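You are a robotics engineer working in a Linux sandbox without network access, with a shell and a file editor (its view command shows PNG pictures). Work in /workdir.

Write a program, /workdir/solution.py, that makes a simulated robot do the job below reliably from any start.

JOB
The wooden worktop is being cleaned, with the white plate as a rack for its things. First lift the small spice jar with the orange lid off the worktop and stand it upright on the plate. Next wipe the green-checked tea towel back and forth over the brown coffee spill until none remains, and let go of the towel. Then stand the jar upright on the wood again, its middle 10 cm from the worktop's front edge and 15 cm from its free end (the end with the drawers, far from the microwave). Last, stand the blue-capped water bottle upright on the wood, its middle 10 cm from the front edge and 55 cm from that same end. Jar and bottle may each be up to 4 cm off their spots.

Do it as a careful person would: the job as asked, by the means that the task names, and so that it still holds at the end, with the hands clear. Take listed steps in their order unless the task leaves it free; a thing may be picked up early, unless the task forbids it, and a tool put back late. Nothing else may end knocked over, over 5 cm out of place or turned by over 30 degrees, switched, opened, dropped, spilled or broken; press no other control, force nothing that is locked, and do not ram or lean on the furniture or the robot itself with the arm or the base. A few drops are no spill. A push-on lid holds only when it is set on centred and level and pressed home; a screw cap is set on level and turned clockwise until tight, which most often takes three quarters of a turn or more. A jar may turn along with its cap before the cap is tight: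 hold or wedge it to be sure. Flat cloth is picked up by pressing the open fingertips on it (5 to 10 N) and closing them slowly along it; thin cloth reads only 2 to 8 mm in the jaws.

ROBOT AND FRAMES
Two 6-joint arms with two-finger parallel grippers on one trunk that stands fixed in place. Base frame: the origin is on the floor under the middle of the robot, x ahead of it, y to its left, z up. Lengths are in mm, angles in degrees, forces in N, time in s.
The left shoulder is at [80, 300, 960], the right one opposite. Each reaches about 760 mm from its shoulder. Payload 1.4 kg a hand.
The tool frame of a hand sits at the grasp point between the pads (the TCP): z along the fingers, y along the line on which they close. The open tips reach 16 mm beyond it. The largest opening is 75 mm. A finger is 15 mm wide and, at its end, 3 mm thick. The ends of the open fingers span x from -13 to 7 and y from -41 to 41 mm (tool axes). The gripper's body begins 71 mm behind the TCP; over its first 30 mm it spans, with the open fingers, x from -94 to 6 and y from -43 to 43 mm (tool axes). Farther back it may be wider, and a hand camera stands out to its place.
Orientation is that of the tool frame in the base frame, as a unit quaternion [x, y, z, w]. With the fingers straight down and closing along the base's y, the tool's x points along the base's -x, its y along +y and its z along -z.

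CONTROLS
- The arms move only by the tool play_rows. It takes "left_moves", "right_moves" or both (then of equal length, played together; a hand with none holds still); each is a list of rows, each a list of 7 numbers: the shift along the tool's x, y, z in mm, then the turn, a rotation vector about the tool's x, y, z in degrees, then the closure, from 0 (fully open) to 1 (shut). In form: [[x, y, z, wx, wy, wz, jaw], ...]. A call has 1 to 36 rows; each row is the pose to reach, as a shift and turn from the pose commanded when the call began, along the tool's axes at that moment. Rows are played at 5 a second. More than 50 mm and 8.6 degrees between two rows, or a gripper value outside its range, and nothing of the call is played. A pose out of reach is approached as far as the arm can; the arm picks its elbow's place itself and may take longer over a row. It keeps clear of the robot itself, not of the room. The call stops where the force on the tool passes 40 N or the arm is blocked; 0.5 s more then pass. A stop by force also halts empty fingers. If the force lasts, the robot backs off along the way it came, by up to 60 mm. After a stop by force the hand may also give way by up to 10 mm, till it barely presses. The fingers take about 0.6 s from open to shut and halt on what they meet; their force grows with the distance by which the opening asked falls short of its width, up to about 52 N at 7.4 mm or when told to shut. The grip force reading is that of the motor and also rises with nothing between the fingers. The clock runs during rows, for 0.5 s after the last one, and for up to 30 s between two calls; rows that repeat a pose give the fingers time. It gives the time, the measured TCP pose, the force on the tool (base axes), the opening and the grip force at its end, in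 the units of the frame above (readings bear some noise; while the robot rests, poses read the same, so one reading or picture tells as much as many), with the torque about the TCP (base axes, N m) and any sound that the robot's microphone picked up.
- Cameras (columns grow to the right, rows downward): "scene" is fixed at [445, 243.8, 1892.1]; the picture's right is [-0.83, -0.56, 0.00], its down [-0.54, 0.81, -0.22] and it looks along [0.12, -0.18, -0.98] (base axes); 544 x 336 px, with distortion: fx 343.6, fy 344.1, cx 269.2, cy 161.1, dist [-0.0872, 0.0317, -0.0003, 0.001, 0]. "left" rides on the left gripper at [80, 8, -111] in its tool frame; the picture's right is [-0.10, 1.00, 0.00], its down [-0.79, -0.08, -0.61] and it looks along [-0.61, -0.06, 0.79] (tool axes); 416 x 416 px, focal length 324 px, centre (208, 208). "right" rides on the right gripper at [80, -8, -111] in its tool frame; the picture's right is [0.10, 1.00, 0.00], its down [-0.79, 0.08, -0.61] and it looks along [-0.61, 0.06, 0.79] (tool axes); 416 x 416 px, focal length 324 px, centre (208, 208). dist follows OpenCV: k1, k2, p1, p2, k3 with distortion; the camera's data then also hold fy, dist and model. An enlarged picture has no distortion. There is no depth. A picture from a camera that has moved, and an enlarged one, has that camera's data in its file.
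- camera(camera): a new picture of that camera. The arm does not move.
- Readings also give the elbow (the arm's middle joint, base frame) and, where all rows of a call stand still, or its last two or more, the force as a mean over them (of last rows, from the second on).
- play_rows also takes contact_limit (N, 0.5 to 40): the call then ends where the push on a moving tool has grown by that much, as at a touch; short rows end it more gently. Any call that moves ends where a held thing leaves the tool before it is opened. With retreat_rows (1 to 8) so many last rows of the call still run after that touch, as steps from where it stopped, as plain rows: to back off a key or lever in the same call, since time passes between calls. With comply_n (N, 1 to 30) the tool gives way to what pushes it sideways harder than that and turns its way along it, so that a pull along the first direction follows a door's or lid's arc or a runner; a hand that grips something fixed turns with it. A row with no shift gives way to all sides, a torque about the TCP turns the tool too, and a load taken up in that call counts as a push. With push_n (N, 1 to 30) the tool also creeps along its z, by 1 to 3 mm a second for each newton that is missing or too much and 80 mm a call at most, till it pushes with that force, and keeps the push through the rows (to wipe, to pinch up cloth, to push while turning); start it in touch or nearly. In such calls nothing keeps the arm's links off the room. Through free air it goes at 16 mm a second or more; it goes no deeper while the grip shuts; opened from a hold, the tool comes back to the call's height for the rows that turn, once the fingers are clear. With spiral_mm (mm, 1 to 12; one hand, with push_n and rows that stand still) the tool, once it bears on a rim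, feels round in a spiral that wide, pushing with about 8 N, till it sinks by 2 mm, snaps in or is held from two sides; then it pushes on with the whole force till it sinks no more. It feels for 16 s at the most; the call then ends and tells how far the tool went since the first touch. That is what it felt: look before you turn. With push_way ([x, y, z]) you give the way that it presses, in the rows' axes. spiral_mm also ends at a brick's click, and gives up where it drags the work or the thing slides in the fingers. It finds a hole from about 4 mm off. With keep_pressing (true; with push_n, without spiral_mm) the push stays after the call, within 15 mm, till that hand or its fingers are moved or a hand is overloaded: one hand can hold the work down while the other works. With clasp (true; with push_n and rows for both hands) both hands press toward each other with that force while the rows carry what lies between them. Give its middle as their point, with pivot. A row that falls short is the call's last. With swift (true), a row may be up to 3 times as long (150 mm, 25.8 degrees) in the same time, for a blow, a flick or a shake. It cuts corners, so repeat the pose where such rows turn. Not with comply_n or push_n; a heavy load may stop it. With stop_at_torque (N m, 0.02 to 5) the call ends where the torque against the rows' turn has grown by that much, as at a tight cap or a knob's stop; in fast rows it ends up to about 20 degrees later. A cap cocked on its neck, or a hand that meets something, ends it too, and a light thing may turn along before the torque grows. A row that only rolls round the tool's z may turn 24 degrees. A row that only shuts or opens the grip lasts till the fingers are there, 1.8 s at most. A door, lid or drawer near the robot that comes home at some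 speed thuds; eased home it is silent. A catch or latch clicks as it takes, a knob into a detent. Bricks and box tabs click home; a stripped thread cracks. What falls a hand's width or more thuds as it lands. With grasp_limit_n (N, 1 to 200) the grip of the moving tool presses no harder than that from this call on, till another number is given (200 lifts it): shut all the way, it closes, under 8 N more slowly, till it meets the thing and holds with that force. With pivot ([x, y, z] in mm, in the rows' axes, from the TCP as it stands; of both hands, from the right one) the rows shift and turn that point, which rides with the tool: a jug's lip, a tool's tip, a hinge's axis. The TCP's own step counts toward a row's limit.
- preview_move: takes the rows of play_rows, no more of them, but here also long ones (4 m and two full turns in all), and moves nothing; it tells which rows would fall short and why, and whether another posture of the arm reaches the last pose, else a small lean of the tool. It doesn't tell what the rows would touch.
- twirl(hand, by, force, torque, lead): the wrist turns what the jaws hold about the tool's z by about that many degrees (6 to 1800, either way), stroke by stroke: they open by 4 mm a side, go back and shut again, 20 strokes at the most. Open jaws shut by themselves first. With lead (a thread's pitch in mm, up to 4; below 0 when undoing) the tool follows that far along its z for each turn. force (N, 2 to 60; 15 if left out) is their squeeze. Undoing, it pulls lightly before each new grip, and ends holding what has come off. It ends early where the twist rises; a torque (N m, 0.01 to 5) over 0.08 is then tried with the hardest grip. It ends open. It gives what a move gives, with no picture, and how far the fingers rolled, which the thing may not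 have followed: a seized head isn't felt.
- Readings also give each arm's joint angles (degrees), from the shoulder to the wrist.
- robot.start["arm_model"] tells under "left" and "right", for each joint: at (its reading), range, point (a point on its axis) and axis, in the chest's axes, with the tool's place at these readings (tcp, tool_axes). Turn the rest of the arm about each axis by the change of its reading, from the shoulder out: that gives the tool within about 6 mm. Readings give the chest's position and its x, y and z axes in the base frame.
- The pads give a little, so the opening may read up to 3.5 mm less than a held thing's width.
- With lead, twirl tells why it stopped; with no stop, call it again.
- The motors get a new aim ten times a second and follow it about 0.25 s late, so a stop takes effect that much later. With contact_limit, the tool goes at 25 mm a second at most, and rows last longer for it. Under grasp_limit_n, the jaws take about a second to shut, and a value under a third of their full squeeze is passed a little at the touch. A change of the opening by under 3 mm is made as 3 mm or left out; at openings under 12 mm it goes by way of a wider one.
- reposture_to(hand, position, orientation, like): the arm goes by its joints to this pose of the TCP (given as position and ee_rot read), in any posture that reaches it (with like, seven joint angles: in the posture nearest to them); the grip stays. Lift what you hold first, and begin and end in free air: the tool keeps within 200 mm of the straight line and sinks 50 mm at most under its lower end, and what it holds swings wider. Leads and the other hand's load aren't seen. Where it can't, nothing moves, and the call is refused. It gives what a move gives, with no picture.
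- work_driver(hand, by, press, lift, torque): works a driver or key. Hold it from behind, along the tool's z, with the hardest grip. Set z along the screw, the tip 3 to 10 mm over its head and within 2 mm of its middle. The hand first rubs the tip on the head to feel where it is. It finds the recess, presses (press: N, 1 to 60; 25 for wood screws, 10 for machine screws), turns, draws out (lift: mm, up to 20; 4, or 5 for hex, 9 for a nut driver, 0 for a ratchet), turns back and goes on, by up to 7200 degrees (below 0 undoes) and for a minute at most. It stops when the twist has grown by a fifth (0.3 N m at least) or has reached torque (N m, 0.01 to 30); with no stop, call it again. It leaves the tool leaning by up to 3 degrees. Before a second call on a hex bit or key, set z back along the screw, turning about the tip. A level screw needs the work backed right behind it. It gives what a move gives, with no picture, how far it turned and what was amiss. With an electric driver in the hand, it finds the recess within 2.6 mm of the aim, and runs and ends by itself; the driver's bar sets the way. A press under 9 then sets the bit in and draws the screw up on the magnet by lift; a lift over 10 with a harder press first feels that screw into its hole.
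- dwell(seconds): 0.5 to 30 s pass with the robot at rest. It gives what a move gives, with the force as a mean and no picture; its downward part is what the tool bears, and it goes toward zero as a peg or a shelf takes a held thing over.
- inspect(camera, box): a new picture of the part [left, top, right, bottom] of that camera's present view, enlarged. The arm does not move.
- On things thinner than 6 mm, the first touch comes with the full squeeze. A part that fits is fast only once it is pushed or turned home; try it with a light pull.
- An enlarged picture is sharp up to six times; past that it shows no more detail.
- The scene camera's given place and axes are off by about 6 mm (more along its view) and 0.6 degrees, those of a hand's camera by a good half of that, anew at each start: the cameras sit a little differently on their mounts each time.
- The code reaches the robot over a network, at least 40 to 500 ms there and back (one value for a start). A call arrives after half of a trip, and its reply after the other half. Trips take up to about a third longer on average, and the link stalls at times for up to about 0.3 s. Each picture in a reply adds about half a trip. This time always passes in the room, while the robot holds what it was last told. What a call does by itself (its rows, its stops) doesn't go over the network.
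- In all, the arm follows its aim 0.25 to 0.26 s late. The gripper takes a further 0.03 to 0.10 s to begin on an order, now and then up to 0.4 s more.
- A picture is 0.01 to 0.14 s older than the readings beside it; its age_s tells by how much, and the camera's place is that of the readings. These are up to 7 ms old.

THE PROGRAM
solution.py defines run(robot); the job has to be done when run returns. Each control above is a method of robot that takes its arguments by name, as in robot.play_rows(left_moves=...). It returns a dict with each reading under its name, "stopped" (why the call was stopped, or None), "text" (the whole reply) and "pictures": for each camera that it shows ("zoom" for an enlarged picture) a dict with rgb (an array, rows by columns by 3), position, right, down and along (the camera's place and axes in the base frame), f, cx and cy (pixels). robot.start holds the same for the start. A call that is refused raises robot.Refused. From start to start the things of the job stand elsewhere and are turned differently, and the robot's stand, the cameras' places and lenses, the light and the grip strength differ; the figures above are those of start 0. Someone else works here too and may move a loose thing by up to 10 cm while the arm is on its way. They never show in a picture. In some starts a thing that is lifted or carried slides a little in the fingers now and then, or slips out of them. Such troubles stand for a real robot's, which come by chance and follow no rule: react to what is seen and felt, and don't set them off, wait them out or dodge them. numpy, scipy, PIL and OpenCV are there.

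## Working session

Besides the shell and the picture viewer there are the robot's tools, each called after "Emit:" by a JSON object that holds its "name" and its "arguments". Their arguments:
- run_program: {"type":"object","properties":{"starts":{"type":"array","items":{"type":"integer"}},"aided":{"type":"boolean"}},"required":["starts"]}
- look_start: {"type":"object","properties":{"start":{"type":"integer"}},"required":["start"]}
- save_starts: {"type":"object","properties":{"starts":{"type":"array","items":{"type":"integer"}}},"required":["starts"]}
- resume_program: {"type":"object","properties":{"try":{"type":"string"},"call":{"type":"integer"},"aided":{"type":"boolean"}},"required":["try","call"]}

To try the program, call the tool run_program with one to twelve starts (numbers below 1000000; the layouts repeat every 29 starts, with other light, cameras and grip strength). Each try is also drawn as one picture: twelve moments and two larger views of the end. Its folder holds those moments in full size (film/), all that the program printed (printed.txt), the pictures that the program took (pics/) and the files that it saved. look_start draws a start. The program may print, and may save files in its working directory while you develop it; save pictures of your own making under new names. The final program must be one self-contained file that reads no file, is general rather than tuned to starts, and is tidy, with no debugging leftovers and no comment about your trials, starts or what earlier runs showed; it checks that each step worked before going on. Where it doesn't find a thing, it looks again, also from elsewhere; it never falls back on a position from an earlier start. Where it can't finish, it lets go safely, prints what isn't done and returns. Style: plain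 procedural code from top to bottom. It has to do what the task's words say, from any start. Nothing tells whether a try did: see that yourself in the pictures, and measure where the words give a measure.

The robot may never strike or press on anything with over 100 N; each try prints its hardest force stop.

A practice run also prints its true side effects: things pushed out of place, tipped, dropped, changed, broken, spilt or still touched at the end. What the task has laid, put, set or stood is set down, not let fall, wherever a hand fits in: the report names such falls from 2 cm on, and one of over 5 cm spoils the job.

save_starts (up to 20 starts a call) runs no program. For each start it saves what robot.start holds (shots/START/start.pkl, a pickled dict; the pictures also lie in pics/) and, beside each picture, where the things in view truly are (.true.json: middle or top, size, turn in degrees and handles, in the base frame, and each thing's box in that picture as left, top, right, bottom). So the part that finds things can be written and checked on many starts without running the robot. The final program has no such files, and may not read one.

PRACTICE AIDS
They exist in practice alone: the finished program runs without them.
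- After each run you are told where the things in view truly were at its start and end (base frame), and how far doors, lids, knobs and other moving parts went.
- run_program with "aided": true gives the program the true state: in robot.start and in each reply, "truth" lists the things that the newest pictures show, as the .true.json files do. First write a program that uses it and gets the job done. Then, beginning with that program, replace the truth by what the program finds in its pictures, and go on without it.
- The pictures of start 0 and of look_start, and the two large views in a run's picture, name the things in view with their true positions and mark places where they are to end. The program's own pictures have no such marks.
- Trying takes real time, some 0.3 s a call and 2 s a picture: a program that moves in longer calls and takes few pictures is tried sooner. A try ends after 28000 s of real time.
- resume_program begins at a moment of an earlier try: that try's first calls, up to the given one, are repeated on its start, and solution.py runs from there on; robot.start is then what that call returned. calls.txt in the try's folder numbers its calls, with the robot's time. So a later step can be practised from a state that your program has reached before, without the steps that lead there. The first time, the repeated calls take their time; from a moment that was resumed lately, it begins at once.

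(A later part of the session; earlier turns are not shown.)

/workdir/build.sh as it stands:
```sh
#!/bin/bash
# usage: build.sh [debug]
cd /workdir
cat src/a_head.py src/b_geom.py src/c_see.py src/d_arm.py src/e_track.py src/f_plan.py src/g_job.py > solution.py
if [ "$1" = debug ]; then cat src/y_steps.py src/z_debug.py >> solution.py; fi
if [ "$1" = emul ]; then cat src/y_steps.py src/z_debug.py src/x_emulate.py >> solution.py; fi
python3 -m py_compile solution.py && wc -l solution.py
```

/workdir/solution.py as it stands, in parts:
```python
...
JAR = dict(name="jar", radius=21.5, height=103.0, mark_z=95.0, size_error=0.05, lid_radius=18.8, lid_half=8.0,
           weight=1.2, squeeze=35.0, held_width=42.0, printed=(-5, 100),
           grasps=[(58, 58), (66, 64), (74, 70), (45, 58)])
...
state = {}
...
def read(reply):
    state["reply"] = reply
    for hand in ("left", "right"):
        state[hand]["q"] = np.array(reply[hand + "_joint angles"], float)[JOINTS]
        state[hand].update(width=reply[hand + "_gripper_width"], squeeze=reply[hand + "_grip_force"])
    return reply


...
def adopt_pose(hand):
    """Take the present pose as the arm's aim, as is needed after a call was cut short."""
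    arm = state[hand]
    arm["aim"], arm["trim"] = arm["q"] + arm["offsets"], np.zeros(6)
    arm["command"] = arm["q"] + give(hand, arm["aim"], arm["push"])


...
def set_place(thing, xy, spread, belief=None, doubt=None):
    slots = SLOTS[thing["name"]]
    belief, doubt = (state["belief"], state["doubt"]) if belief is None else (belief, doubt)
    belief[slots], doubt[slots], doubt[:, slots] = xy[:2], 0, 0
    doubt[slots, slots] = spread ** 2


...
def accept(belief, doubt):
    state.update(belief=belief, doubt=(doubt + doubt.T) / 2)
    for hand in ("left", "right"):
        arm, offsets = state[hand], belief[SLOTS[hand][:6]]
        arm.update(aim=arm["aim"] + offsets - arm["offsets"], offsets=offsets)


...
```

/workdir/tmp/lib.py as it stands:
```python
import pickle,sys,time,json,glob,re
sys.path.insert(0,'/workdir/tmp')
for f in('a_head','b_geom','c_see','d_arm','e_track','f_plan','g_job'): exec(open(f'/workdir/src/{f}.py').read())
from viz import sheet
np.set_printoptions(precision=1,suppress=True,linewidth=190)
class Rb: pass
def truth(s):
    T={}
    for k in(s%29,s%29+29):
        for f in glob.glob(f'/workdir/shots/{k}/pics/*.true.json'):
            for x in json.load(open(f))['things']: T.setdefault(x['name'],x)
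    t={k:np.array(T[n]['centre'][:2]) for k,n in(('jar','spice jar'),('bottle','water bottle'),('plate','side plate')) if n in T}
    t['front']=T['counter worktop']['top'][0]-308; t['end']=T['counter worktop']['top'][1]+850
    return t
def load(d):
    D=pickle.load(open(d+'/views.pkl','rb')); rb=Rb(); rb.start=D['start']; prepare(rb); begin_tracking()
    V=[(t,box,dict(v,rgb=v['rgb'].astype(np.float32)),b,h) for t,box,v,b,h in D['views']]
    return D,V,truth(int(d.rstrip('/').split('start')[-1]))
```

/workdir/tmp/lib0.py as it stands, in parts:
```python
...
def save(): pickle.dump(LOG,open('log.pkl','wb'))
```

Emit:
{"name": "run_program", "arguments": {"starts": [52,100,101,102,103,104,105,106]}}

```text
start 52: the program ran to its end; ended at 350 s after 228 calls; force stops 0; side effects: none; picture: runs/019_start52/film.png
truly, at the start (base frame, mm): spice jar middle [646.0, 204.0, 960.0], turned -3.0 degrees; side plate middle [643.0, 60.0, 920.0], turned 0.0 degrees; tea towel middle [660.0, -334.0, 913.0], its own corners [[519.0, -436.0, 911.0], [525.0, -434.0, 913.0], [525.0, -434.0, 915.0], [521.0, -427.0, 917.0]], 26% lying open; counter worktop top [788.0, -420.0, 910.0], turned -90.0 degrees; water bottle middle [668.0, 40.0, 1023.0], turned 0.0 degrees; lid middle [646.0, 204.0, 1004.0], turned -3.0 degrees; top counter drawer middle [724.0, 78.0, 778.0], slid to 0.0 (shut 0.0, open 475.0); left counter cupboard door middle [527.0, -504.0, 510.0], turned to 0.0 degrees (shut 0.0, open 94.0); lid middle [668.0, 40.0, 1126.0], turned 0.0 degrees
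truly, at the end (base frame, mm): spice jar middle [580.0, 277.0, 960.0], turned 10.0 degrees; side plate middle [643.0, 60.0, 920.0], turned 0.0 degrees; tea towel middle [658.0, -376.0, 918.0], its own corners [[661.0, -535.0, 911.0], [661.0, -528.0, 913.0], [656.0, -530.0, 915.0], [647.0, -530.0, 917.0]], 19% lying open; counter worktop top [788.0, -420.0, 910.0], turned -90.0 degrees; water bottle middle [576.0, -124.0, 1016.0], turned -24.0 degrees; lid middle [580.0, 277.0, 1004.0], turned 10.0 degrees; lid middle [576.0, -124.0, 1120.0], turned -24.0 degrees
truly, parts that move: top counter drawer slides from 0 (shut) to 475 (open) mm: 0 at the start, 0 to 0 on the way, 0 at the end; left counter cupboard door turns from 0 (shut) to 94 (open) degrees: 0 at the start, 0 to 0 on the way, 0 at the end; microwave door turns from 0 (shut) to 100 (open) degrees: 0 at the start, 0 to 0 on the way, 0 at the end; second counter drawer slides from 0 (shut) to 475 (open) mm: 0 at the start, 0 to 0 on the way, 0 at the end
!! 279.6 bottle stopped in row 9 (left hand): the held thing left the tool; the comman
jump 285.8 scene bottle [696.7  33.8] [676.2  40.2]
front/end [482.7 427.8] [586.1 278.8] [ 582.6 -122.3] [651.   61.4]

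start 100: the program ran to its end; ended at 291 s after 206 calls; force stops 0; side effects: none; picture: runs/019_start100/film.png
truly, at the start (base frame, mm): spice jar middle [555.0, 129.0, 960.0], turned 141.0 degrees; side plate middle [712.0, 60.0, 920.0], turned 0.0 degrees; tea towel middle [710.0, -334.0, 913.0], its own corners [[569.0, -436.0, 911.0], [575.0, -434.0, 913.0], [575.0, -434.0, 915.0], [571.0, -427.0, 917.0]], 26% lying open; counter worktop top [838.0, -420.0, 910.0], turned -90.0 degrees; water bottle middle [737.0, 40.0, 1023.0], turned 0.0 degrees; lid middle [555.0, 129.0, 1004.0], turned 141.0 degrees
truly, at the end (base frame, mm): spice jar middle [633.0, 277.0, 960.0], turned 159.0 degrees; side plate middle [712.0, 60.0, 920.0], turned 0.0 degrees; tea towel middle [719.0, -381.0, 917.0], its own corners [[696.0, -544.0, 911.0], [699.0, -538.0, 913.0], [698.0, -539.0, 915.0], [689.0, -537.0, 917.0]], 20% lying open; counter worktop top [838.0, -420.0, 910.0], turned -90.0 degrees; water bottle middle [627.0, -121.0, 1016.0], turned -16.0 degrees; lid middle [633.0, 277.0, 1004.0], turned 159.0 degrees; lid middle [627.0, -121.0, 1120.0], turned -16.0 degrees
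truly, parts that move: top counter drawer slides from 0 (shut) to 475 (open) mm: 0 at the start, 0 to 0 on the way, 0 at the end; second counter drawer slides from 0 (shut) to 475 (open) mm: 0 at the start, 0 to 0 on the way, 0 at the end; left counter cupboard door turns from 0 (shut) to 94 (open) degrees: 0 at the start, 0 to 0 on the way, 0 at the end; microwave door turns from 0 (shut) to 100 (open) degrees: 0 at the start, 0 to 0 on the way, 0 at the end
front/end [535.9 429.9] [638.  278.8] [ 634.5 -118.5] [721.1  60.9]

start 101: the program ran to its end; ended at 285 s after 207 calls; force stops 0; side effects: none; picture: runs/019_start101/film.png
truly, at the start (base frame, mm): spice jar middle [501.0, 282.0, 960.0], turned -100.0 degrees; side plate middle [693.0, 160.0, 920.0], turned 0.0 degrees; tea towel middle [660.0, -234.0, 913.0], its own corners [[519.0, -336.0, 911.0], [525.0, -334.0, 913.0], [525.0, -334.0, 915.0], [521.0, -327.0, 917.0]], 26% lying open; counter worktop top [788.0, -320.0, 910.0], turned -90.0 degrees; water bottle middle [718.0, 140.0, 1023.0], turned 0.0 degrees; lid middle [501.0, 282.0, 1004.0], turned -100.0 degrees; left counter cupboard door middle [527.0, -404.0, 510.0], turned to 0.0 degrees (shut 0.0, open 94.0); top counter drawer middle [724.0, 178.0, 778.0], slid to 0.0 (shut 0.0, open 475.0)
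truly, at the end (base frame, mm): spice jar middle [580.0, 375.0, 960.0], turned -90.0 degrees; side plate middle [693.0, 160.0, 920.0], turned 0.0 degrees; tea towel middle [657.0, -285.0, 918.0], its own corners [[655.0, -446.0, 911.0], [654.0, -440.0, 913.0], [653.0, -443.0, 915.0], [644.0, -442.0, 917.0]], 19% lying open; counter worktop top [788.0, -320.0, 910.0], turned -90.0 degrees; water bottle middle [581.0, -27.0, 1016.0], turned -18.0 degrees; lid middle [580.0, 375.0, 1004.0], turned -90.0 degrees; lid middle [581.0, -27.0, 1120.0], turned -18.0 degrees
truly, parts that move: left counter cupboard door turns from 0 (shut) to 94 (open) degrees: 0 at the start, 0 to 0 on the way, 0 at the end; top counter drawer slides from 0 (shut) to 475 (open) mm: 0 at the start, 0 to 0 on the way, 0 at the end; second counter drawer slides from 0 (shut) to 475 (open) mm: 0 at the start, 0 to 0 on the way, 0 at the end; microwave door turns from 0 (shut) to 100 (open) degrees: 0 at the start, 0 to 0 on the way, 0 at the end
front/end [485.4 527.6] [586.9 378.5] [587.3 -24.2] [702.7 161.1]

start 102: the program ran to its end; ended at 294 s after 210 calls; force stops 0; side effects: none; picture: runs/019_start102/film.png
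truly, at the start (base frame, mm): spice jar middle [561.0, 309.0, 960.0], turned -42.0 degrees; side plate middle [684.0, 160.0, 920.0], turned 0.0 degrees; tea towel middle [710.0, -234.0, 913.0], its own corners [[569.0, -336.0, 911.0], [575.0, -334.0, 913.0], [575.0, -334.0, 915.0], [571.0, -327.0, 917.0]], 26% lying open; counter worktop top [838.0, -320.0, 910.0], turned -90.0 degrees; water bottle middle [709.0, 140.0, 1023.0], turned 0.0 degrees; lid middle [561.0, 309.0, 1004.0], turned -42.0 degrees; top counter drawer middle [774.0, 178.0, 778.0], slid to 0.0 (shut 0.0, open 475.0); lid middle [709.0, 140.0, 1126.0], turned 0.0 degrees; left counter cupboard door middle [577.0, -404.0, 510.0], turned to 0.0 degrees (shut 0.0, open 94.0)
truly, at the end (base frame, mm): spice jar middle [631.0, 378.0, 960.0], turned -27.0 degrees; side plate middle [684.0, 160.0, 920.0], turned 0.0 degrees; tea towel middle [723.0, -287.0, 919.0], its own corners [[649.0, -427.0, 911.0], [652.0, -424.0, 913.0], [639.0, -427.0, 913.0], [632.0, -419.0, 914.0]], 20% lying open; counter worktop top [838.0, -320.0, 910.0], turned -90.0 degrees; water bottle middle [630.0, -21.0, 1016.0], turned -15.0 degrees; lid middle [631.0, 378.0, 1004.0], turned -27.0 degrees; lid middle [630.0, -21.0, 1120.0], turned -15.0 degrees
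truly, parts that move: top counter drawer slides from 0 (shut) to 475 (open) mm: 0 at the start, 0 to 0 on the way, 0 at the end; left counter cupboard door turns from 0 (shut) to 94 (open) degrees: 0 at the start, 0 to 0 on the way, 0 at the end; second counter drawer slides from 0 (shut) to 475 (open) mm: 0 at the start, 0 to 0 on the way, 0 at the end; microwave door turns from 0 (shut) to 100 (open) degrees: 0 at the start, 0 to 0 on the way, 0 at the end
slide 48.5 jar 18
front/end [536.1 529.3] [638.6 380.5] [635.3 -20.6] [692.9 161.6]

start 103: the program ran to its end; ended at 336 s after 211 calls; force stops 0; side effects: none; picture: runs/019_start103/film.png
truly, at the start (base frame, mm): spice jar middle [607.0, 148.0, 960.0], turned -175.0 degrees; side plate middle [745.0, 60.0, 920.0], turned 0.0 degrees; tea towel middle [710.0, -334.0, 913.0], its own corners [[569.0, -436.0, 911.0], [575.0, -434.0, 913.0], [575.0, -434.0, 915.0], [571.0, -427.0, 917.0]], 26% lying open; counter worktop top [838.0, -420.0, 910.0], turned -90.0 degrees; water bottle middle [770.0, 40.0, 1023.0], turned 0.0 degrees; lid middle [607.0, 148.0, 1004.0], turned -175.0 degrees
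truly, at the end (base frame, mm): spice jar middle [633.0, 279.0, 960.0], turned -165.0 degrees; side plate middle [745.0, 60.0, 920.0], turned 0.0 degrees; tea towel middle [718.0, -383.0, 918.0], its own corners [[680.0, -543.0, 911.0], [683.0, -538.0, 913.0], [681.0, -538.0, 915.0], [671.0, -534.0, 917.0]], 20% lying open; counter worktop top [838.0, -420.0, 910.0], turned -90.0 degrees; water bottle middle [632.0, -126.0, 1016.0], turned -17.0 degrees; lid middle [633.0, 279.0, 1004.0], turned -165.0 degrees; lid middle [632.0, -126.0, 1120.0], turned -17.0 degrees
truly, parts that move: top counter drawer slides from 0 (shut) to 475 (open) mm: 0 at the start, 0 to 0 on the way, 0 at the end; second counter drawer slides from 0 (shut) to 475 (open) mm: 0 at the start, 0 to 0 on the way, 0 at the end; microwave door turns from 0 (shut) to 100 (open) degrees: 0 at the start, 0 to 0 on the way, 0 at the end; left counter cupboard door turns from 0 (shut) to 94 (open) degrees: 0 at the start, 0 to 0 on the way, 0 at the end
front/end [537. 431.] [639.2 282.8] [ 642.9 -121.8] [756.6  64.4]

start 104: the program ran to its end; ended at 333 s after 204 calls; force stops 0; side effects: none; picture: runs/019_start104/film.png
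truly, at the start (base frame, mm): spice jar middle [553.0, 300.0, 960.0], turned 10.0 degrees; side plate middle [712.0, 160.0, 920.0], turned 0.0 degrees; tea towel middle [710.0, -234.0, 913.0], its own corners [[569.0, -336.0, 911.0], [575.0, -334.0, 913.0], [575.0, -334.0, 915.0], [571.0, -327.0, 917.0]], 26% lying open; counter worktop top [838.0, -320.0, 910.0], turned -90.0 degrees; water bottle middle [737.0, 140.0, 1023.0], turned 0.0 degrees; lid middle [553.0, 300.0, 1004.0], turned 10.0 degrees; top counter drawer middle [774.0, 178.0, 778.0], slid to 0.0 (shut 0.0, open 475.0); left counter cupboard door middle [577.0, -404.0, 510.0], turned to 0.0 degrees (shut 0.0, open 94.0); lid middle [737.0, 140.0, 1126.0], turned 0.0 degrees
truly, at the end (base frame, mm): spice jar middle [630.0, 382.0, 960.0], turned 21.0 degrees; side plate middle [712.0, 160.0, 920.0], turned 0.0 degrees; tea towel middle [716.0, -279.0, 918.0], its own corners [[668.0, -434.0, 911.0], [671.0, -430.0, 913.0], [666.0, -433.0, 915.0], [658.0, -427.0, 916.0]], 20% lying open; counter worktop top [838.0, -320.0, 910.0], turned -90.0 degrees; water bottle middle [629.0, -22.0, 1016.0], turned -16.0 degrees; lid middle [630.0, 382.0, 1004.0], turned 21.0 degrees; lid middle [629.0, -22.0, 1120.0], turned -16.0 degrees
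truly, parts that move: top counter drawer slides from 0 (shut) to 475 (open) mm: 0 at the start, 0 to 0 on the way, 0 at the end; left counter cupboard door turns from 0 (shut) to 94 (open) degrees: 0 at the start, 0 to 0 on the way, 0 at the end; second counter drawer slides from 0 (shut) to 475 (open) mm: 0 at the start, 0 to 0 on the way, 0 at the end; microwave door turns from 0 (shut) to 100 (open) degrees: 0 at the start, 0 to 0 on the way, 0 at the end
front/end [533.1 529.4] [634.5 383.9] [632.4 -21.8] [718.7 161.9]

start 105: the program ran to its end; ended at 359 s after 216 calls; force stops 0; side effects: none; picture: runs/019_start105/film.png
truly, at the start (base frame, mm): spice jar middle [623.0, 214.0, 960.0], turned -54.0 degrees; side plate middle [656.0, 60.0, 920.0], turned 0.0 degrees; tea towel middle [660.0, -334.0, 913.0], its own corners [[519.0, -436.0, 911.0], [525.0, -434.0, 913.0], [525.0, -434.0, 915.0], [521.0, -427.0, 917.0]], 26% lying open; counter worktop top [788.0, -420.0, 910.0], turned -90.0 degrees; water bottle middle [681.0, 40.0, 1023.0], turned 0.0 degrees; lid middle [623.0, 214.0, 1004.0], turned -54.0 degrees; top counter drawer middle [724.0, 78.0, 778.0], slid to 0.0 (shut 0.0, open 475.0); left counter cupboard door middle [527.0, -504.0, 510.0], turned to 0.0 degrees (shut 0.0, open 94.0)
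truly, at the end (base frame, mm): spice jar middle [581.0, 277.0, 960.0], turned -48.0 degrees; side plate middle [656.0, 60.0, 920.0], turned 0.0 degrees; tea towel middle [667.0, -383.0, 918.0], its own corners [[652.0, -546.0, 911.0], [654.0, -539.0, 913.0], [654.0, -541.0, 914.0], [644.0, -540.0, 917.0]], 20% lying open; counter worktop top [788.0, -420.0, 910.0], turned -90.0 degrees; water bottle middle [578.0, -122.0, 1016.0], turned -17.0 degrees; lid middle [581.0, 277.0, 1004.0], turned -48.0 degrees; lid middle [578.0, -122.0, 1120.0], turned -17.0 degrees
truly, parts that move: top counter drawer slides from 0 (shut) to 475 (open) mm: 0 at the start, 0 to 0 on the way, 0 at the end; left counter cupboard door turns from 0 (shut) to 94 (open) degrees: 0 at the start, 0 to 0 on the way, 0 at the end; second counter drawer slides from 0 (shut) to 475 (open) mm: 0 at the start, 0 to 0 on the way, 0 at the end; microwave door turns from 0 (shut) to 100 (open) degrees: 0 at the start, 0 to 0 on the way, 0 at the end
front/end [484.7 427.6] [588.1 279.1] [ 584.  -121.7] [663.6  61.1]

start 106: the program ran to its end; ended at 318 s after 210 calls; force stops 0; side effects: none; picture: runs/019_start106/film.png
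truly, at the start (base frame, mm): spice jar middle [582.0, 248.0, 960.0], turned -2.0 degrees; side plate middle [713.0, 110.0, 920.0], turned 0.0 degrees; tea towel middle [710.0, -284.0, 913.0], its own corners [[569.0, -386.0, 911.0], [575.0, -384.0, 913.0], [575.0, -384.0, 915.0], [571.0, -377.0, 917.0]], 26% lying open; counter worktop top [838.0, -370.0, 910.0], turned -90.0 degrees; water bottle middle [738.0, 90.0, 1023.0], turned 0.0 degrees; lid middle [582.0, 248.0, 1004.0], turned -2.0 degrees; top counter drawer middle [774.0, 128.0, 778.0], slid to 0.0 (shut 0.0, open 475.0); left counter cupboard door middle [577.0, -454.0, 510.0], turned to 0.0 degrees (shut 0.0, open 94.0)
truly, at the end (base frame, mm): spice jar middle [628.0, 329.0, 960.0], turned 7.0 degrees; side plate middle [713.0, 110.0, 920.0], turned 0.0 degrees; tea towel middle [713.0, -335.0, 917.0], its own corners [[684.0, -497.0, 911.0], [686.0, -491.0, 913.0], [686.0, -493.0, 915.0], [677.0, -491.0, 917.0]], 20% lying open; counter worktop top [838.0, -370.0, 910.0], turned -90.0 degrees; water bottle middle [625.0, -71.0, 1016.0], turned -16.0 degrees; lid middle [628.0, 329.0, 1004.0], turned 7.0 degrees; lid middle [625.0, -71.0, 1120.0], turned -16.0 degrees
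truly, parts that move: top counter drawer slides from 0 (shut) to 475 (open) mm: 0 at the start, 0 to 0 on the way, 0 at the end; left counter cupboard door turns from 0 (shut) to 94 (open) degrees: 0 at the start, 0 to 0 on the way, 0 at the end; second counter drawer slides from 0 (shut) to 475 (open) mm: 0 at the start, 0 to 0 on the way, 0 at the end; microwave door turns from 0 (shut) to 100 (open) degrees: 0 at the start, 0 to 0 on the way, 0 at the end
front/end [531.  479.5] [634.3 330.8] [631.1 -69.6] [720.4 111.9]
```

```bash
cd /workdir && cat tmp/goal.py && python3 tmp/goal.py "52 580 277 576 -124" "100 633 277 627 -121" "101 580 375 581 -27" "102 631 378 630 -21" "103 633 279 632 -126" "104 630 382 629 -22" "105 581 277 578 -122" "106 628 329 625 -71"; cat tmp/stn.py; ls runs | tail -10; ls runs/019_start52 runs/019_start52/pics | head -40
```

```text
import sys,re
# usage: goal.py "start jx jy bx by" ...
exec(open('tmp/lib.py').read())
for a in sys.argv[1:]:
    s,jx,jy,bx,by=map(float,a.split()); T=truth(int(s))
    print(int(s),'jar %.0f bottle %.0f'%(np.hypot(jx-T['front']-100,jy-T['end']+150),np.hypot(bx-T['front']-100,by-T['end']+550)),end='; ')
52 jar 3 bottle 6; 100 jar 4 bottle 3; 101 jar 5 bottle 7; 102 jar 2 bottle 1; 103 jar 3 bottle 6; 104 jar 2 bottle 2; 105 jar 3 bottle 3; 106 jar 2 bottle 5; exec(open('tmp/lib.py').read())
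ims=[]
for d in sys.argv[1:]:
    D,V,T=load(d); row=[]; spill=D['spill']; state['known']={'jar','bottle','plate'}
    low, high = np.maximum(spill.min(0) - (45, 90), (D["front"] + 12, -np.inf)), spill.max(0) + 45
    for t,box,v,b,held in V:
        if not box: continue
        state['belief']=b; w=corrected(v,b)
        pl,c,seen=top_view(w,low,high,910,1.0); _,free,st=find_stains(w,low,high,blocks(25))
        im=c[:,:,::-1].astype(np.uint8).copy()
        for m,col in((free,(255,0,0)),(st,(0,255,0))):
            im[ndimage.binary_dilation(m,iterations=3)&~ndimage.binary_dilation(m,iterations=2)]=col
        im=cv2.resize(im[::-1,::-1],(260,230)); cv2.putText(im,'%s %s %d'%(d.split('start')[-1],v['camera'],t),(2,12),0,.45,(255,0,0),1); row.append(im)
    row=row[-6:]; ims+=row+[np.zeros((230,260,3),np.uint8)]*(6-len(row))
sheet(ims,'tmp/v.png',6)
018_start93
018_start96
019_start100
019_start101
019_start102
019_start103
019_start104
019_start105
019_start106
019_start52
runs/019_start52:
calls.txt
film
film.png
log.txt
pics
printed.txt
solution.py
views.pkl

runs/019_start52/pics:
000_left.json
000_left.png
000_right.json
000_right.png
000_scene.json
000_scene.png
001_scene.json
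001_scene.png
006_scene.json
006_scene.png
007_left.json
007_left.png
009_left.json
009_left.png
012_left.json
012_left.png
014_left.json
014_left.png
016_scene.json
016_scene.png
017_right.json
017_right.png
019_right.json
019_right.png
022_right.json
022_right.png
023_scene.json
023_scene.png
024_left.json
```

```bash
cd /workdir && for d in runs/019_*; do echo == $d; grep -A14 -n "> search \[\|> search jar" $d/log.txt | grep -c look; grep -E "search|look" $d/log.txt | awk '/> search/{n=0;t=$1;f=1;nm=$4} f&&/look/{n++} /< search/{printf "%s:%d(%.0fs) ", nm,n,$1-t; f=0} END{print ""}'; done
```

```text
== runs/019_start100
26
jar:3(0s) jar:3(0s) jar:5(3s) jar:3(0s) bottle:3(0s) bottle:3(0s) jar:3(0s) bottle:3(0s) 
== runs/019_start101
26
jar:3(0s) jar:3(0s) jar:5(4s) jar:3(0s) bottle:3(0s) bottle:3(0s) jar:3(0s) bottle:3(0s) 
== runs/019_start102
28
jar:3(0s) jar:3(0s) jar:5(4s) jar:3(0s) bottle:3(0s) bottle:3(0s) jar:3(0s) bottle:5(4s) 
== runs/019_start103
26
jar:3(0s) jar:3(0s) jar:5(5s) jar:3(0s) bottle:3(0s) bottle:3(0s) jar:3(0s) bottle:3(0s) 
== runs/019_start104
26
jar:3(0s) jar:3(0s) jar:5(5s) jar:3(0s) bottle:3(0s) bottle:3(0s) jar:3(0s) bottle:3(0s) 
== runs/019_start105
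28
jar:3(0s) jar:3(0s) jar:5(5s) jar:3(0s) bottle:3(0s) bottle:5(5s) jar:3(0s) bottle:5(7s) 
== runs/019_start106
26
jar:3(0s) jar:3(0s) jar:5(4s) jar:3(0s) bottle:3(0s) bottle:3(0s) jar:3(0s) bottle:3(0s) 
== runs/019_start52
26
jar:3(0s) jar:3(0s) jar:5(4s) jar:3(0s) bottle:3(0s) bottle:3(0s) bottle:3(0s) jar:3(0s) bottle:3(0s) 
```

```bash
cd /workdir && python3 tmp/stn.py runs/019_start52 runs/019_start100 runs/019_start101 runs/019_start102 runs/019_start103 runs/019_start104 runs/019_start105 runs/019_start106; python3 -c "
from PIL import Image; im=Image.open('tmp/v.png'); print(im.size); im.crop((0,0,520,im.size[1])).save('tmp/v2.png')"
```

```text
(1560, 1840)
```

View /workdir/tmp/v2.png

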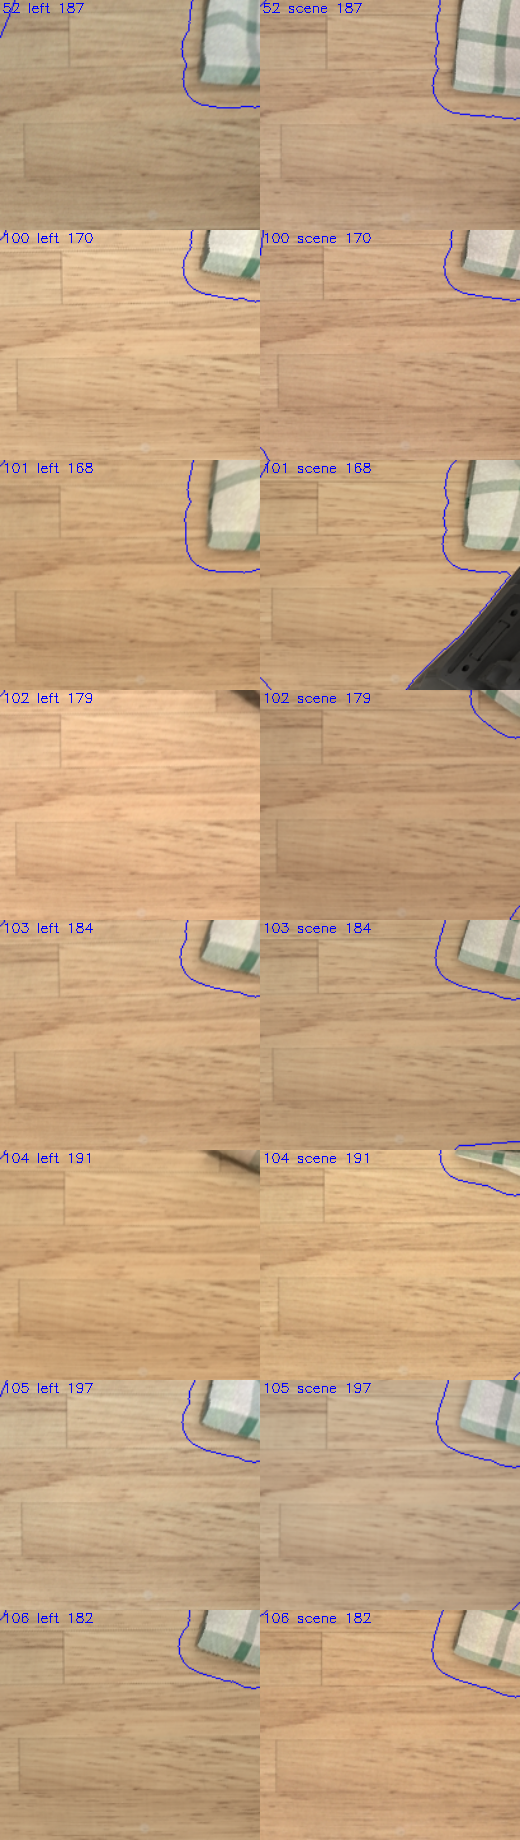

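View /workdir/runs/019_start52/film.png

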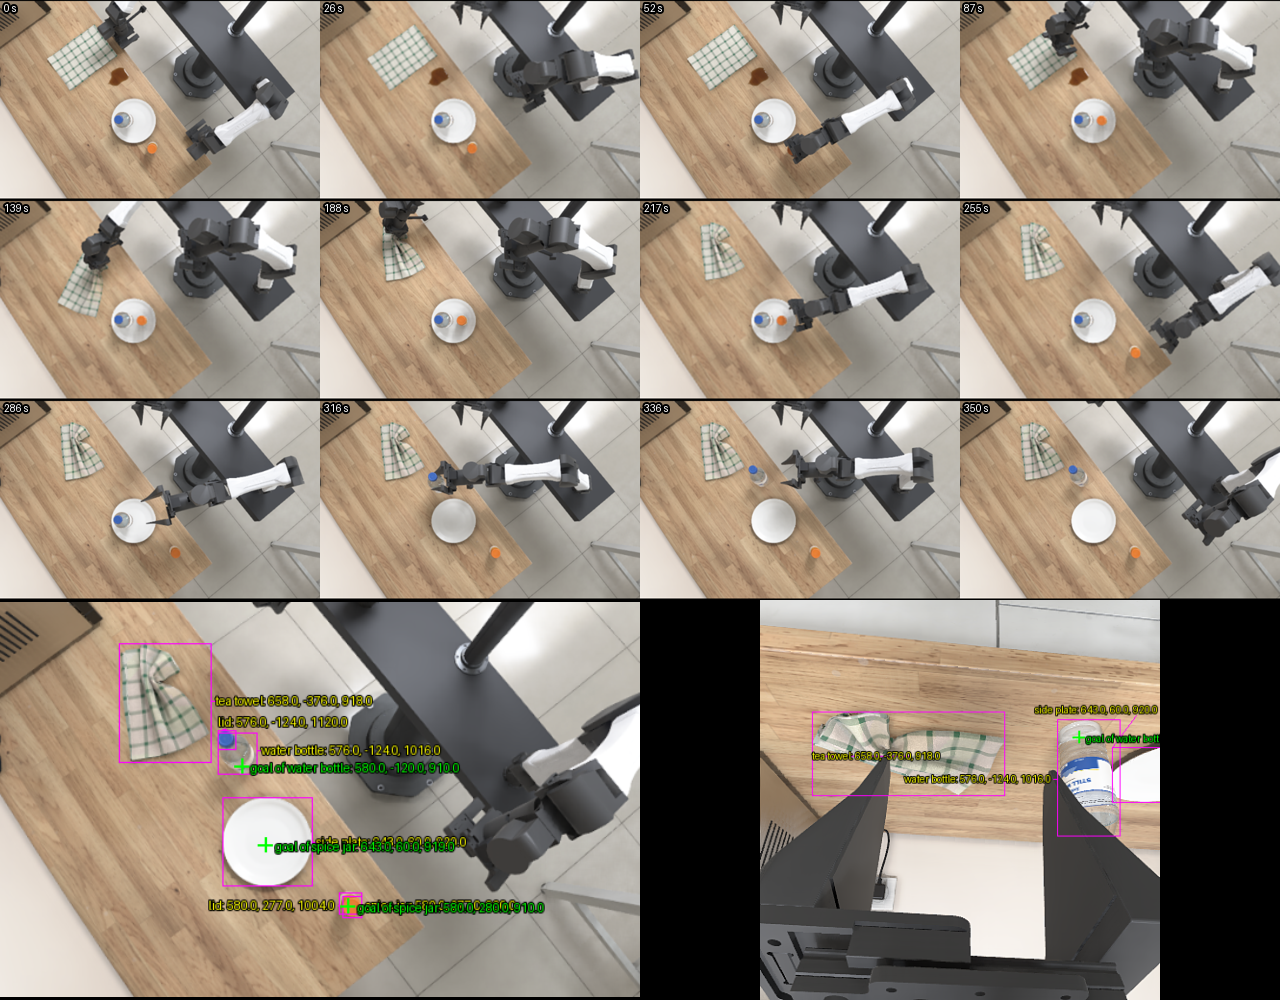

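```bash
cd /workdir && grep -nE "!!|look|> (search|pick_up|set_down)" runs/018_start52/log.txt | awk -F: '{print $2}' | cut -c1-130 | awk '$1>195' | head -90
```

```text
 200.7 > search jar
 200.7    look scene ['bottle', 'jar', 'plate'] [613.9  83.5] [671.7  41.2] [649.   59.9] [3.9 3.9 3.9] 
 200.7    look left [] [613.9  83.5] [671.7  41.2] [649.   59.9] [3.9 3.9 3.9] [-0.9 -0.1  0.3  1.8 -2.6 -0.8]
 200.7    look right [] [613.9  83.5] [671.7  41.2] [649.   59.8] [3.9 3.9 3.9] [-0.2 -0.5 -0.4 -0.3  0.4 -1.3]
 205.8 > pick_up jar {'hand'
 208.3    look left ['bottle', 'jar'] [614.2  83.2] [671.9  40.9] [649.2  59.5] [3.8 3.9 3.8] [-0.9 -0.1  0.3  1.7 -3.1 -1. ]
 211.1    look left ['bottle', 'jar'] [614.4  83.3] [672.1  40.9] [649.3  59.5] [3.7 3.8 3.8] [-0.8 -0.1  0.3  1.7 -3.1 -1.1]
 213.6    look left ['jar'] [614.6  83.6] [672.2  41. ] [649.5  59.6] [3.6 3.7 3.7] [-0.7 -0.   0.3  1.8 -3.  -1. ]
 216.9    look left ['jar'] [614.4  83.5] [672.1  40.9] [649.4  59.6] [3.6 3.7 3.7] [-0.8 -0.   0.3  1.9 -3.  -1. ]
 227.3    look scene ['bottle'] [614.4  83.5] [672.1  40.9] [649.4  59.5] [3.6 3.7 3.7] 
 231.4    !! time
 231.4 > set_down
 237.6 > search jar
 237.6    look scene ['bottle', 'jar', 'plate'] [686.4  93.4] [672.2  40.8] [649.4  59.5] [5.8 3.7 3.7] 
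 237.6    look left ['bottle'] [686.6  93.4] [672.4  40.8] [649.6  59.5] [5.8 3.7 3.7] [-0.8  0.   0.3  1.8 -2.9 -0.8]
 237.6    look right ['bottle', 'plate'] [686.8  93.6] [672.6  41. ] [649.8  59.8] [5.8 3.6 3.6] [-0.3 -0.5 -0.4 -0.3  0.4 -1.3]
 242.6 > pick_up jar {'hand'
 245.4    look left ['bottle'] [686.6  93.8] [672.4  41.2] [649.6  59.9] [5.7 3.6 3.6] [-0.9  0.1  0.3  1.8 -2.8 -0.8]
 245.4    look scene ['bottle', 'jar', 'plate'] [686.9  93.7] [672.4  41.2] [649.7  59.9] [4.8 3.6 3.6] 
 248.7    look left ['bottle'] [686.4  94. ] [671.8  41.5] [649.1  60.2] [4.7 3.5 3.6] [-1.   0.   0.3  1.9 -2.9 -0.6]
 248.7    look scene ['bottle', 'jar', 'plate'] [686.3  94. ] [671.8  41.5] [649.2  60.2] [4.4 3.5 3.6] 
 251.8    look left ['bottle'] [685.9  94.1] [671.5  41.6] [648.8  60.3] [4.4 3.5 3.5] [-1.1 -0.1  0.3  1.9 -3.1 -0.5]
 251.8    look scene ['bottle', 'jar'] [685.9  94.1] [671.5  41.6] [648.9  60.3] [4.2 3.5 3.5] 
 254.3    look left ['bottle'] [685.7  94.2] [671.3  41.7] [648.7  60.4] [4.2 3.5 3.5] [-1.1 -0.2  0.3  1.9 -3.1 -0.4]
 254.3    look scene ['bottle', 'jar'] [685.8  94.2] [671.3  41.7] [648.7  60.4] [4.  3.5 3.5] 
 269.7 > search jar
 269.7    look scene ['bottle', 'jar', 'plate'] [685.8  93. ] [664.9  23.7] [648.7  60.4] [3.9 5.3 3.5] 
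 269.7    look left ['bottle'] [686.   92.9] [665.3  26.2] [648.8  60.3] [3.9 4.6 3.5] [-1.1 -0.1  0.3  2.  -2.9 -0.7]
 269.7    look right ['bottle', 'plate'] [686.2  93.1] [666.   25.5] [649.1  60.5] [3.9 4.2 3.5] [-0.2 -0.5 -0.4 -0.3  0.3 -1.4]
 274.5 > pick_up jar {'hand'
 276.1    look left ['bottle'] [686.2  93.1] [666.2  25.6] [649.1  60.5] [3.9 4.1 3.5] [-1.1 -0.2  0.4  2.  -2.7 -0.8]
 276.1    look scene ['bottle', 'jar', 'plate'] [686.2  92.2] [666.  25.] [649.1  60.4] [3.8 3.9 3.5] 
 279.4    look left ['bottle'] [686.2  92.2] [665.7  24.8] [649.1  60.5] [3.8 3.9 3.5] [-1.2 -0.2  0.4  2.  -2.7 -0.7]
 279.4    look scene ['bottle', 'jar', 'plate'] [686.2  91.5] [665.7  24.5] [649.1  60.4] [3.8 3.8 3.5] 
 282.4    look left ['bottle'] [686.   91.6] [665.5  24.4] [648.9  60.5] [3.8 3.8 3.5] [-1.2 -0.3  0.4  1.9 -2.7 -0.7]
 282.4    look scene ['bottle', 'jar'] [686.1  91. ] [665.5  24.2] [648.9  60.5] [3.7 3.7 3.5] 
 284.9    look left ['bottle'] [685.9  91.1] [665.4  24.3] [648.8  60.5] [3.7 3.7 3.5] [-1.2 -0.4  0.4  1.9 -2.8 -0.6]
 284.9    look scene ['bottle', 'jar'] [685.9  90.7] [665.4  24.1] [648.8  60.5] [3.7 3.7 3.5] 
 297.4 > search jar
 297.4    look scene ['bottle', 'jar', 'plate'] [686.   90.6] [665.3  24. ] [648.9  60.5] [3.7 3.6 3.5] 
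 297.4    look left ['bottle'] [686.   90.6] [665.3  24. ] [648.8  60.5] [3.7 3.6 3.5] [-1.2 -0.4  0.5  2.  -2.6 -0.9]
 297.4    look right ['bottle', 'plate'] [686.2  90.7] [665.5  24.1] [649.1  60.6] [3.6 3.6 3.4] [-0.2 -0.6 -0.5 -0.3  0.3 -1.3]
 302.1 > pick_up jar {'hand'
 303.7    look left ['bottle'] [686.1  90.7] [665.5  24.1] [649.   60.6] [3.6 3.6 3.4] [-1.2 -0.5  0.5  2.  -2.5 -0.9]
 303.7    look scene ['bottle', 'jar', 'plate'] [686.2  90.6] [665.5  24. ] [649.   60.6] [3.6 3.6 3.4] 
 306.9    look left ['bottle'] [686.1  90.7] [665.4  24. ] [649.   60.6] [3.6 3.6 3.4] [-1.2 -0.5  0.5  2.  -2.5 -0.8]
 306.9    look scene ['bottle', 'jar', 'plate'] [686.2  90.6] [665.3  23.9] [649.   60.6] [3.6 3.5 3.4] 
 309.9    look left ['bottle'] [686.1  90.6] [665.2  23.9] [648.9  60.6] [3.6 3.5 3.4] [-1.3 -0.6  0.5  1.9 -2.5 -0.7]
 309.9    look scene ['bottle', 'jar'] [686.1  90.5] [665.2  23.8] [648.9  60.6] [3.6 3.5 3.4] 
 312.4    look left ['bottle'] [685.9  90.6] [665.1  23.9] [648.8  60.7] [3.6 3.5 3.4] [-1.3 -0.6  0.5  1.9 -2.6 -0.7]
 312.4    look scene ['bottle', 'jar'] [686.   90.5] [665.1  23.8] [648.8  60.7] [3.6 3.5 3.4] 
 324.4 > search jar
 324.4    look scene ['bottle', 'jar', 'plate'] [686.   90.5] [665.1  23.8] [648.8  60.7] [3.5 3.5 3.4] 
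 324.4    look left ['bottle'] [685.9  90.5] [665.   23.8] [648.7  60.7] [3.5 3.5 3.4] [-1.2 -0.7  0.6  1.9 -2.5 -0.9]
 324.4    look right ['bottle', 'plate'] [686.1  90.7] [665.1  24. ] [648.9  60.8] [3.5 3.4 3.4] [-0.2 -0.6 -0.5 -0.2  0.3 -1.3]
 329.2 > pick_up jar {'hand'
 330.7    look left ['bottle'] [686.   90.7] [665.1  24. ] [648.8  60.8] [3.5 3.4 3.4] [-1.2 -0.7  0.6  1.9 -2.4 -1. ]
 330.7    look scene ['bottle', 'jar', 'plate'] [686.   90.6] [665.1  23.9] [648.9  60.8] [3.5 3.4 3.4] 
 333.9    look left ['bottle'] [685.9  90.7] [665.  24.] [648.8  60.9] [3.5 3.4 3.3] [-1.3 -0.8  0.6  1.9 -2.4 -0.9]
 333.9    look scene ['bottle', 'jar', 'plate'] [685.9  90.7] [665.   23.9] [648.8  60.9] [3.5 3.4 3.3] 
 338.1    look left ['bottle'] [685.8  90.7] [664.8  24. ] [648.7  60.9] [3.5 3.4 3.3] [-1.3 -0.8  0.6  1.9 -2.4 -0.8]
 338.1    look scene ['bottle', 'jar'] [685.8  90.7] [664.8  24. ] [648.7  60.9] [3.5 3.4 3.3] 
 340.6    look left ['bottle'] [685.7  90.8] [664.7  24.1] [648.6  61. ] [3.5 3.4 3.3] [-1.3 -0.9  0.6  1.9 -2.4 -0.8]
 340.6    look scene ['bottle', 'jar'] [685.8  90.7] [664.7  24. ] [648.6  61. ] [3.5 3.4 3.3] 
 352.6 > search jar
 352.6    look scene ['bottle', 'jar', 'plate'] [685.8  90.7] [664.7  24. ] [648.6  60.9] [3.4 3.4 3.3] 
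 352.6    look left ['bottle'] [685.7  90.7] [664.7  24. ] [648.5  61. ] [3.4 3.4 3.3] [-1.3 -0.9  0.6  1.9 -2.4 -1. ]
 352.6    look right ['bottle', 'plate'] [685.9  90.9] [664.8  24.2] [648.7  61.1] [3.4 3.3 3.3] [-0.1 -0.6 -0.5 -0.2  0.2 -1.3]
 357.4 > pick_up jar {'hand'
 358.9    look left ['bottle'] [685.8  90.9] [664.7  24.2] [648.6  61.2] [3.4 3.3 3.3] [-1.3 -1.   0.7  1.9 -2.3 -1.1]
 358.9    look scene ['bottle', 'jar', 'plate'] [685.8  90.9] [664.7  24.2] [648.6  61.1] [3.4 3.3 3.3] 
 362.1    look left ['bottle'] [685.8  90.9] [664.7  24.2] [648.6  61.2] [3.4 3.3 3.3] [-1.3 -1.   0.7  1.9 -2.3 -1. ]
 362.1    look scene ['bottle', 'jar', 'plate'] [685.8  90.9] [664.7  24.2] [648.6  61.2] [3.4 3.3 3.3] 
 366.3    look left ['bottle'] [685.7  90.9] [664.6  24.2] [648.5  61.2] [3.4 3.3 3.3] [-1.3 -1.   0.7  1.9 -2.3 -0.9]
 366.3    look scene ['bottle', 'jar'] [685.7  90.9] [664.6  24.2] [648.5  61.2] [3.4 3.3 3.3] 
 368.7    look left ['bottle'] [685.7  91. ] [664.5  24.3] [648.4  61.3] [3.4 3.3 3.3] [-1.3 -1.1  0.7  1.9 -2.3 -0.9]
 368.7    look scene ['bottle', 'jar'] [685.7  90.9] [664.5  24.2] [648.4  61.3] [3.4 3.3 3.3] 
 380.2 > search jar
 380.2    look scene ['bottle', 'jar', 'plate'] [685.7  90.9] [664.5  24.2] [648.4  61.2] [3.4 3.3 3.3] 
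 380.2    look left ['bottle'] [685.6  90.9] [664.4  24.2] [648.3  61.3] [3.4 3.3 3.3] [-1.3 -1.1  0.7  2.  -2.3 -1.1]
 380.2    look right ['bottle', 'plate'] [685.7  91. ] [664.5  24.3] [648.5  61.4] [3.3 3.3 3.3] [-0.1 -0.6 -0.6 -0.2  0.3 -1.3]
 385.1 > pick_up jar {'hand'
 386.6    look left ['bottle'] [685.7  91.1] [664.5  24.3] [648.4  61.4] [3.3 3.3 3.3] [-1.3 -1.1  0.7  2.  -2.2 -1.1]
 386.6    look scene ['bottle', 'jar', 'plate'] [685.7  91. ] [664.5  24.3] [648.5  61.4] [3.3 3.3 3.3] 
 389.8    look left ['bottle'] [685.7  91.1] [664.4  24.4] [648.4  61.4] [3.3 3.3 3.3] [-1.4 -1.2  0.7  1.9 -2.2 -1. ]
 389.8    look scene ['bottle', 'jar', 'plate'] [685.7  91.1] [664.4  24.3] [648.4  61.4] [3.3 3.3 3.3] 
 392.8    look left ['bottle'] [685.6  91.1] [664.4  24.4] [648.3  61.4] [3.3 3.3 3.3] [-1.4 -1.2  0.7  1.9 -2.2 -1. ]
 392.8    look scene ['bottle', 'jar'] [685.6  91.1] [664.4  24.4] [648.3  61.4] [3.3 3.3 3.3] 
 395.3    look left ['bottle'] [685.6  91.1] [664.3  24.4] [648.2  61.5] [3.3 3.3 3.3] [-1.4 -1.2  0.7  1.9 -2.2 -0.9]
 395.3    look scene ['bottle', 'jar'] [685.6  91.1] [664.3  24.4] [648.3  61.5] [3.3 3.3 3.3] 
```

```bash
cd /workdir && cat tmp/lib.py; cat src/x_emulate.py; cat runs/018_start52/calls.txt | sed -n 120,145p | cut -c1-150
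```

```text
import pickle,sys,time,json,glob,re
sys.path.insert(0,'/workdir/tmp')
for f in('a_head','b_geom','c_see','d_arm','e_track','f_plan','g_job'): exec(open(f'/workdir/src/{f}.py').read())
from viz import sheet
np.set_printoptions(precision=1,suppress=True,linewidth=190)
class Rb: pass
def truth(s):
    T={}
    for k in(s%29,s%29+29):
        for f in glob.glob(f'/workdir/shots/{k}/pics/*.true.json'):
            for x in json.load(open(f))['things']: T.setdefault(x['name'],x)
    t={k:np.array(T[n]['centre'][:2]) for k,n in(('jar','spice jar'),('bottle','water bottle'),('plate','side plate')) if n in T}
    t['front']=T['counter worktop']['top'][0]-308; t['end']=T['counter worktop']['top'][1]+850
    return t
def load(d):
    D=pickle.load(open(d+'/views.pkl','rb')); rb=Rb(); rb.start=D['start']; prepare(rb); begin_tracking()
    V=[(t,box,dict(v,rgb=v['rgb'].astype(np.float32)),b,h) for t,box,v,b,h in D['views']]
    return D,V,truth(int(d.rstrip('/').split('start')[-1]))


# ---- emulated troubles: the program's own belief or actions are spoilt, to exercise its recovery
RNG = np.random.default_rng()
DONE = {}
_pick_up = pick_up
def pick_up(thing, grasp, patience):
    key = (thing["name"], bool(floor_at(place(thing)) > TOP))
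    if key not in DONE:
        DONE[key] = 1
        shift = RNG.uniform(50, 100) * heading(RNG.uniform(0, 360))[:2]
        for other in ((JAR,) if not key[1] else (PLATE, BOTTLE, JAR) if thing is JAR else (PLATE, BOTTLE)):
            state["belief"][SLOTS[other["name"]]] += shift
        print("emul", state["reply"]["time"], key, shift)
        try:
            grasp.update(plan_grasp(thing, place(thing)))
        except Trouble:
            pass
    return _pick_up(thing, grasp, patience)
_wipe_lanes = wipe_lanes
def wipe_lanes(stains):
    DONE["round"] = DONE.get("round", 0) + 1
    if DONE["round"] == 1:
        rub([(stains[:, 0].min() - 10, stains[:, 1].min() - 55), (stains[:, 0].min() - 10, stains[:, 1].mean())])
        grip("right", 0.0); move("right", (aim("right")[0] + 25 * UP, aim("right")[1]), push=np.zeros(3)); grip("right", 1.0)
        print("emul", state["reply"]["time"], "towel lost")
        return rub([(stains[:, 0].min() - 10, stains[:, 1].min() - 15)])
    if DONE["round"] == 2:
        return rub([(stains[:, 0].min() - 10, stains[:, 1].min() - 55), (stains[:, 0].min() - 10, stains[:, 1].max()), (stains[:, 0].min() - 10, stains[:, 1].min() - 55)])
    return _wipe_lanes(stains)
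120 208.6 s camera
121 211.1 s play_rows
122 211.3 s camera
123 213.6 s play_rows
124 213.8 s camera
125 215.6 s play_rows
126 216.9 s play_rows
127 217.1 s camera
128 219.6 s play_rows
129 220.7 s play_rows
130 223.3 s play_rows
131 223.5 s camera
132 226.1 s play_rows
133 227.3 s play_rows
134 227.5 s camera
135 227.8 s camera
136 231.4 s play_rows
137 232.8 s play_rows
138 234.9 s play_rows
139 237.6 s play_rows
140 238.0 s camera
141 238.5 s camera
142 239.1 s camera
143 242.6 s play_rows
144 245.4 s play_rows
145 245.6 s camera
```

```bash
cd /workdir && python3 - <<'EOF'
import pickle, numpy as np, json
D=pickle.load(open('runs/018_start52/views.pkl','rb'))
st=D['start']
b=[v for v in D['views'] if v[0]<228][-1][3]
keep={k:st[k] for k in st if k in('arm_model','chest position') or k.startswith('left_') or k.startswith('right_')}
def plain(x):
    if isinstance(x,dict): return {k:plain(v) for k,v in x.items()}
    if isinstance(x,(list,tuple,np.ndarray)): return [plain(v) for v in x]
    if isinstance(x,(np.floating,np.integer)): return x.item()
    return x
open('tmp/resume_tail.py','w').write(f'''

START = {plain(keep)!r}
BELIEF = {plain(b)!r}
_prepare = prepare
def prepare(robot):
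    class R: start = dict(START, time=0.0)
    _prepare(R); state["robot"] = robot; read(robot.start)
    for hand in ("left", "right"): adopt_pose(hand)
def survey():
    accept(np.array(BELIEF), state["doubt"] * 0.03)
    state.update(front={D['front']!r}, end={D['end']!r}, known={{"jar", "bottle", "plate"}})
    set_place(JAR, np.array([620.0, 130.0]), 20.0)
def rack_jar(): pass
def wipe(): pass
''')
EOF
./build.sh debug && cat tmp/resume_tail.py >> solution.py && python3 -m py_compile solution.py
```

```text
1321 solution.py
```

Emit:
{"name": "resume_program", "arguments": {"try": "018_start52", "call": 139}}

```text
start 52: the program ran to its end; ended at 285 s after 47 calls; force stops 0; side effects: spice tipped; picture: runs/020_start52/film.png
truly, at the start (base frame, mm): spice jar middle [646.0, 204.0, 960.0], turned -3.0 degrees; side plate middle [643.0, 60.0, 920.0], turned 0.0 degrees; tea towel middle [660.0, -334.0, 913.0], its own corners [[519.0, -436.0, 911.0], [525.0, -434.0, 913.0], [525.0, -434.0, 915.0], [521.0, -427.0, 917.0]], 26% lying open; counter worktop top [788.0, -420.0, 910.0], turned -90.0 degrees; water bottle middle [668.0, 40.0, 1023.0], turned 0.0 degrees; lid middle [646.0, 204.0, 1004.0], turned -3.0 degrees; top counter drawer middle [724.0, 78.0, 778.0], slid to 0.0 (shut 0.0, open 475.0); left counter cupboard door middle [527.0, -504.0, 510.0], turned to 0.0 degrees (shut 0.0, open 94.0); lid middle [668.0, 40.0, 1126.0], turned 0.0 degrees
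truly, at the end (base frame, mm): spice jar middle [655.0, 95.0, 938.0], turned 79.0 degrees; side plate middle [643.0, 60.0, 920.0], turned 0.0 degrees; tea towel middle [664.0, -372.0, 918.0], its own corners [[660.0, -535.0, 911.0], [660.0, -528.0, 913.0], [658.0, -528.0, 915.0], [647.0, -526.0, 917.0]], 20% lying open; counter worktop top [788.0, -420.0, 910.0], turned -90.0 degrees; water bottle middle [668.0, 40.0, 1023.0], turned 0.0 degrees; lid middle [668.0, 40.0, 1126.0], turned 0.0 degrees
truly, parts that move: top counter drawer slides from 0 (shut) to 475 (open) mm: 0 at the start, 0 to 0 on the way, 0 at the end; left counter cupboard door turns from 0 (shut) to 94 (open) degrees: 0 at the start, 0 to 0 on the way, 0 at the end; second counter drawer slides from 0 (shut) to 475 (open) mm: 0 at the start, 0 to 0 on the way, 0 at the end; microwave door turns from 0 (shut) to 100 (open) degrees: 0 at the start, 0 to 0 on the way, 0 at the end
jump 237.6 scene jar [620. 130.] [686.4  93.3]
Stopped, as the jar is not seen standing anywhere. Not done: standing the jar on its spot; standing the bottle on its spot; checking that jar and bottle are on their spots
front/end [482.5 427.9] [686.3  93.3] [672.1  40.9] [649.4  59.6]
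```

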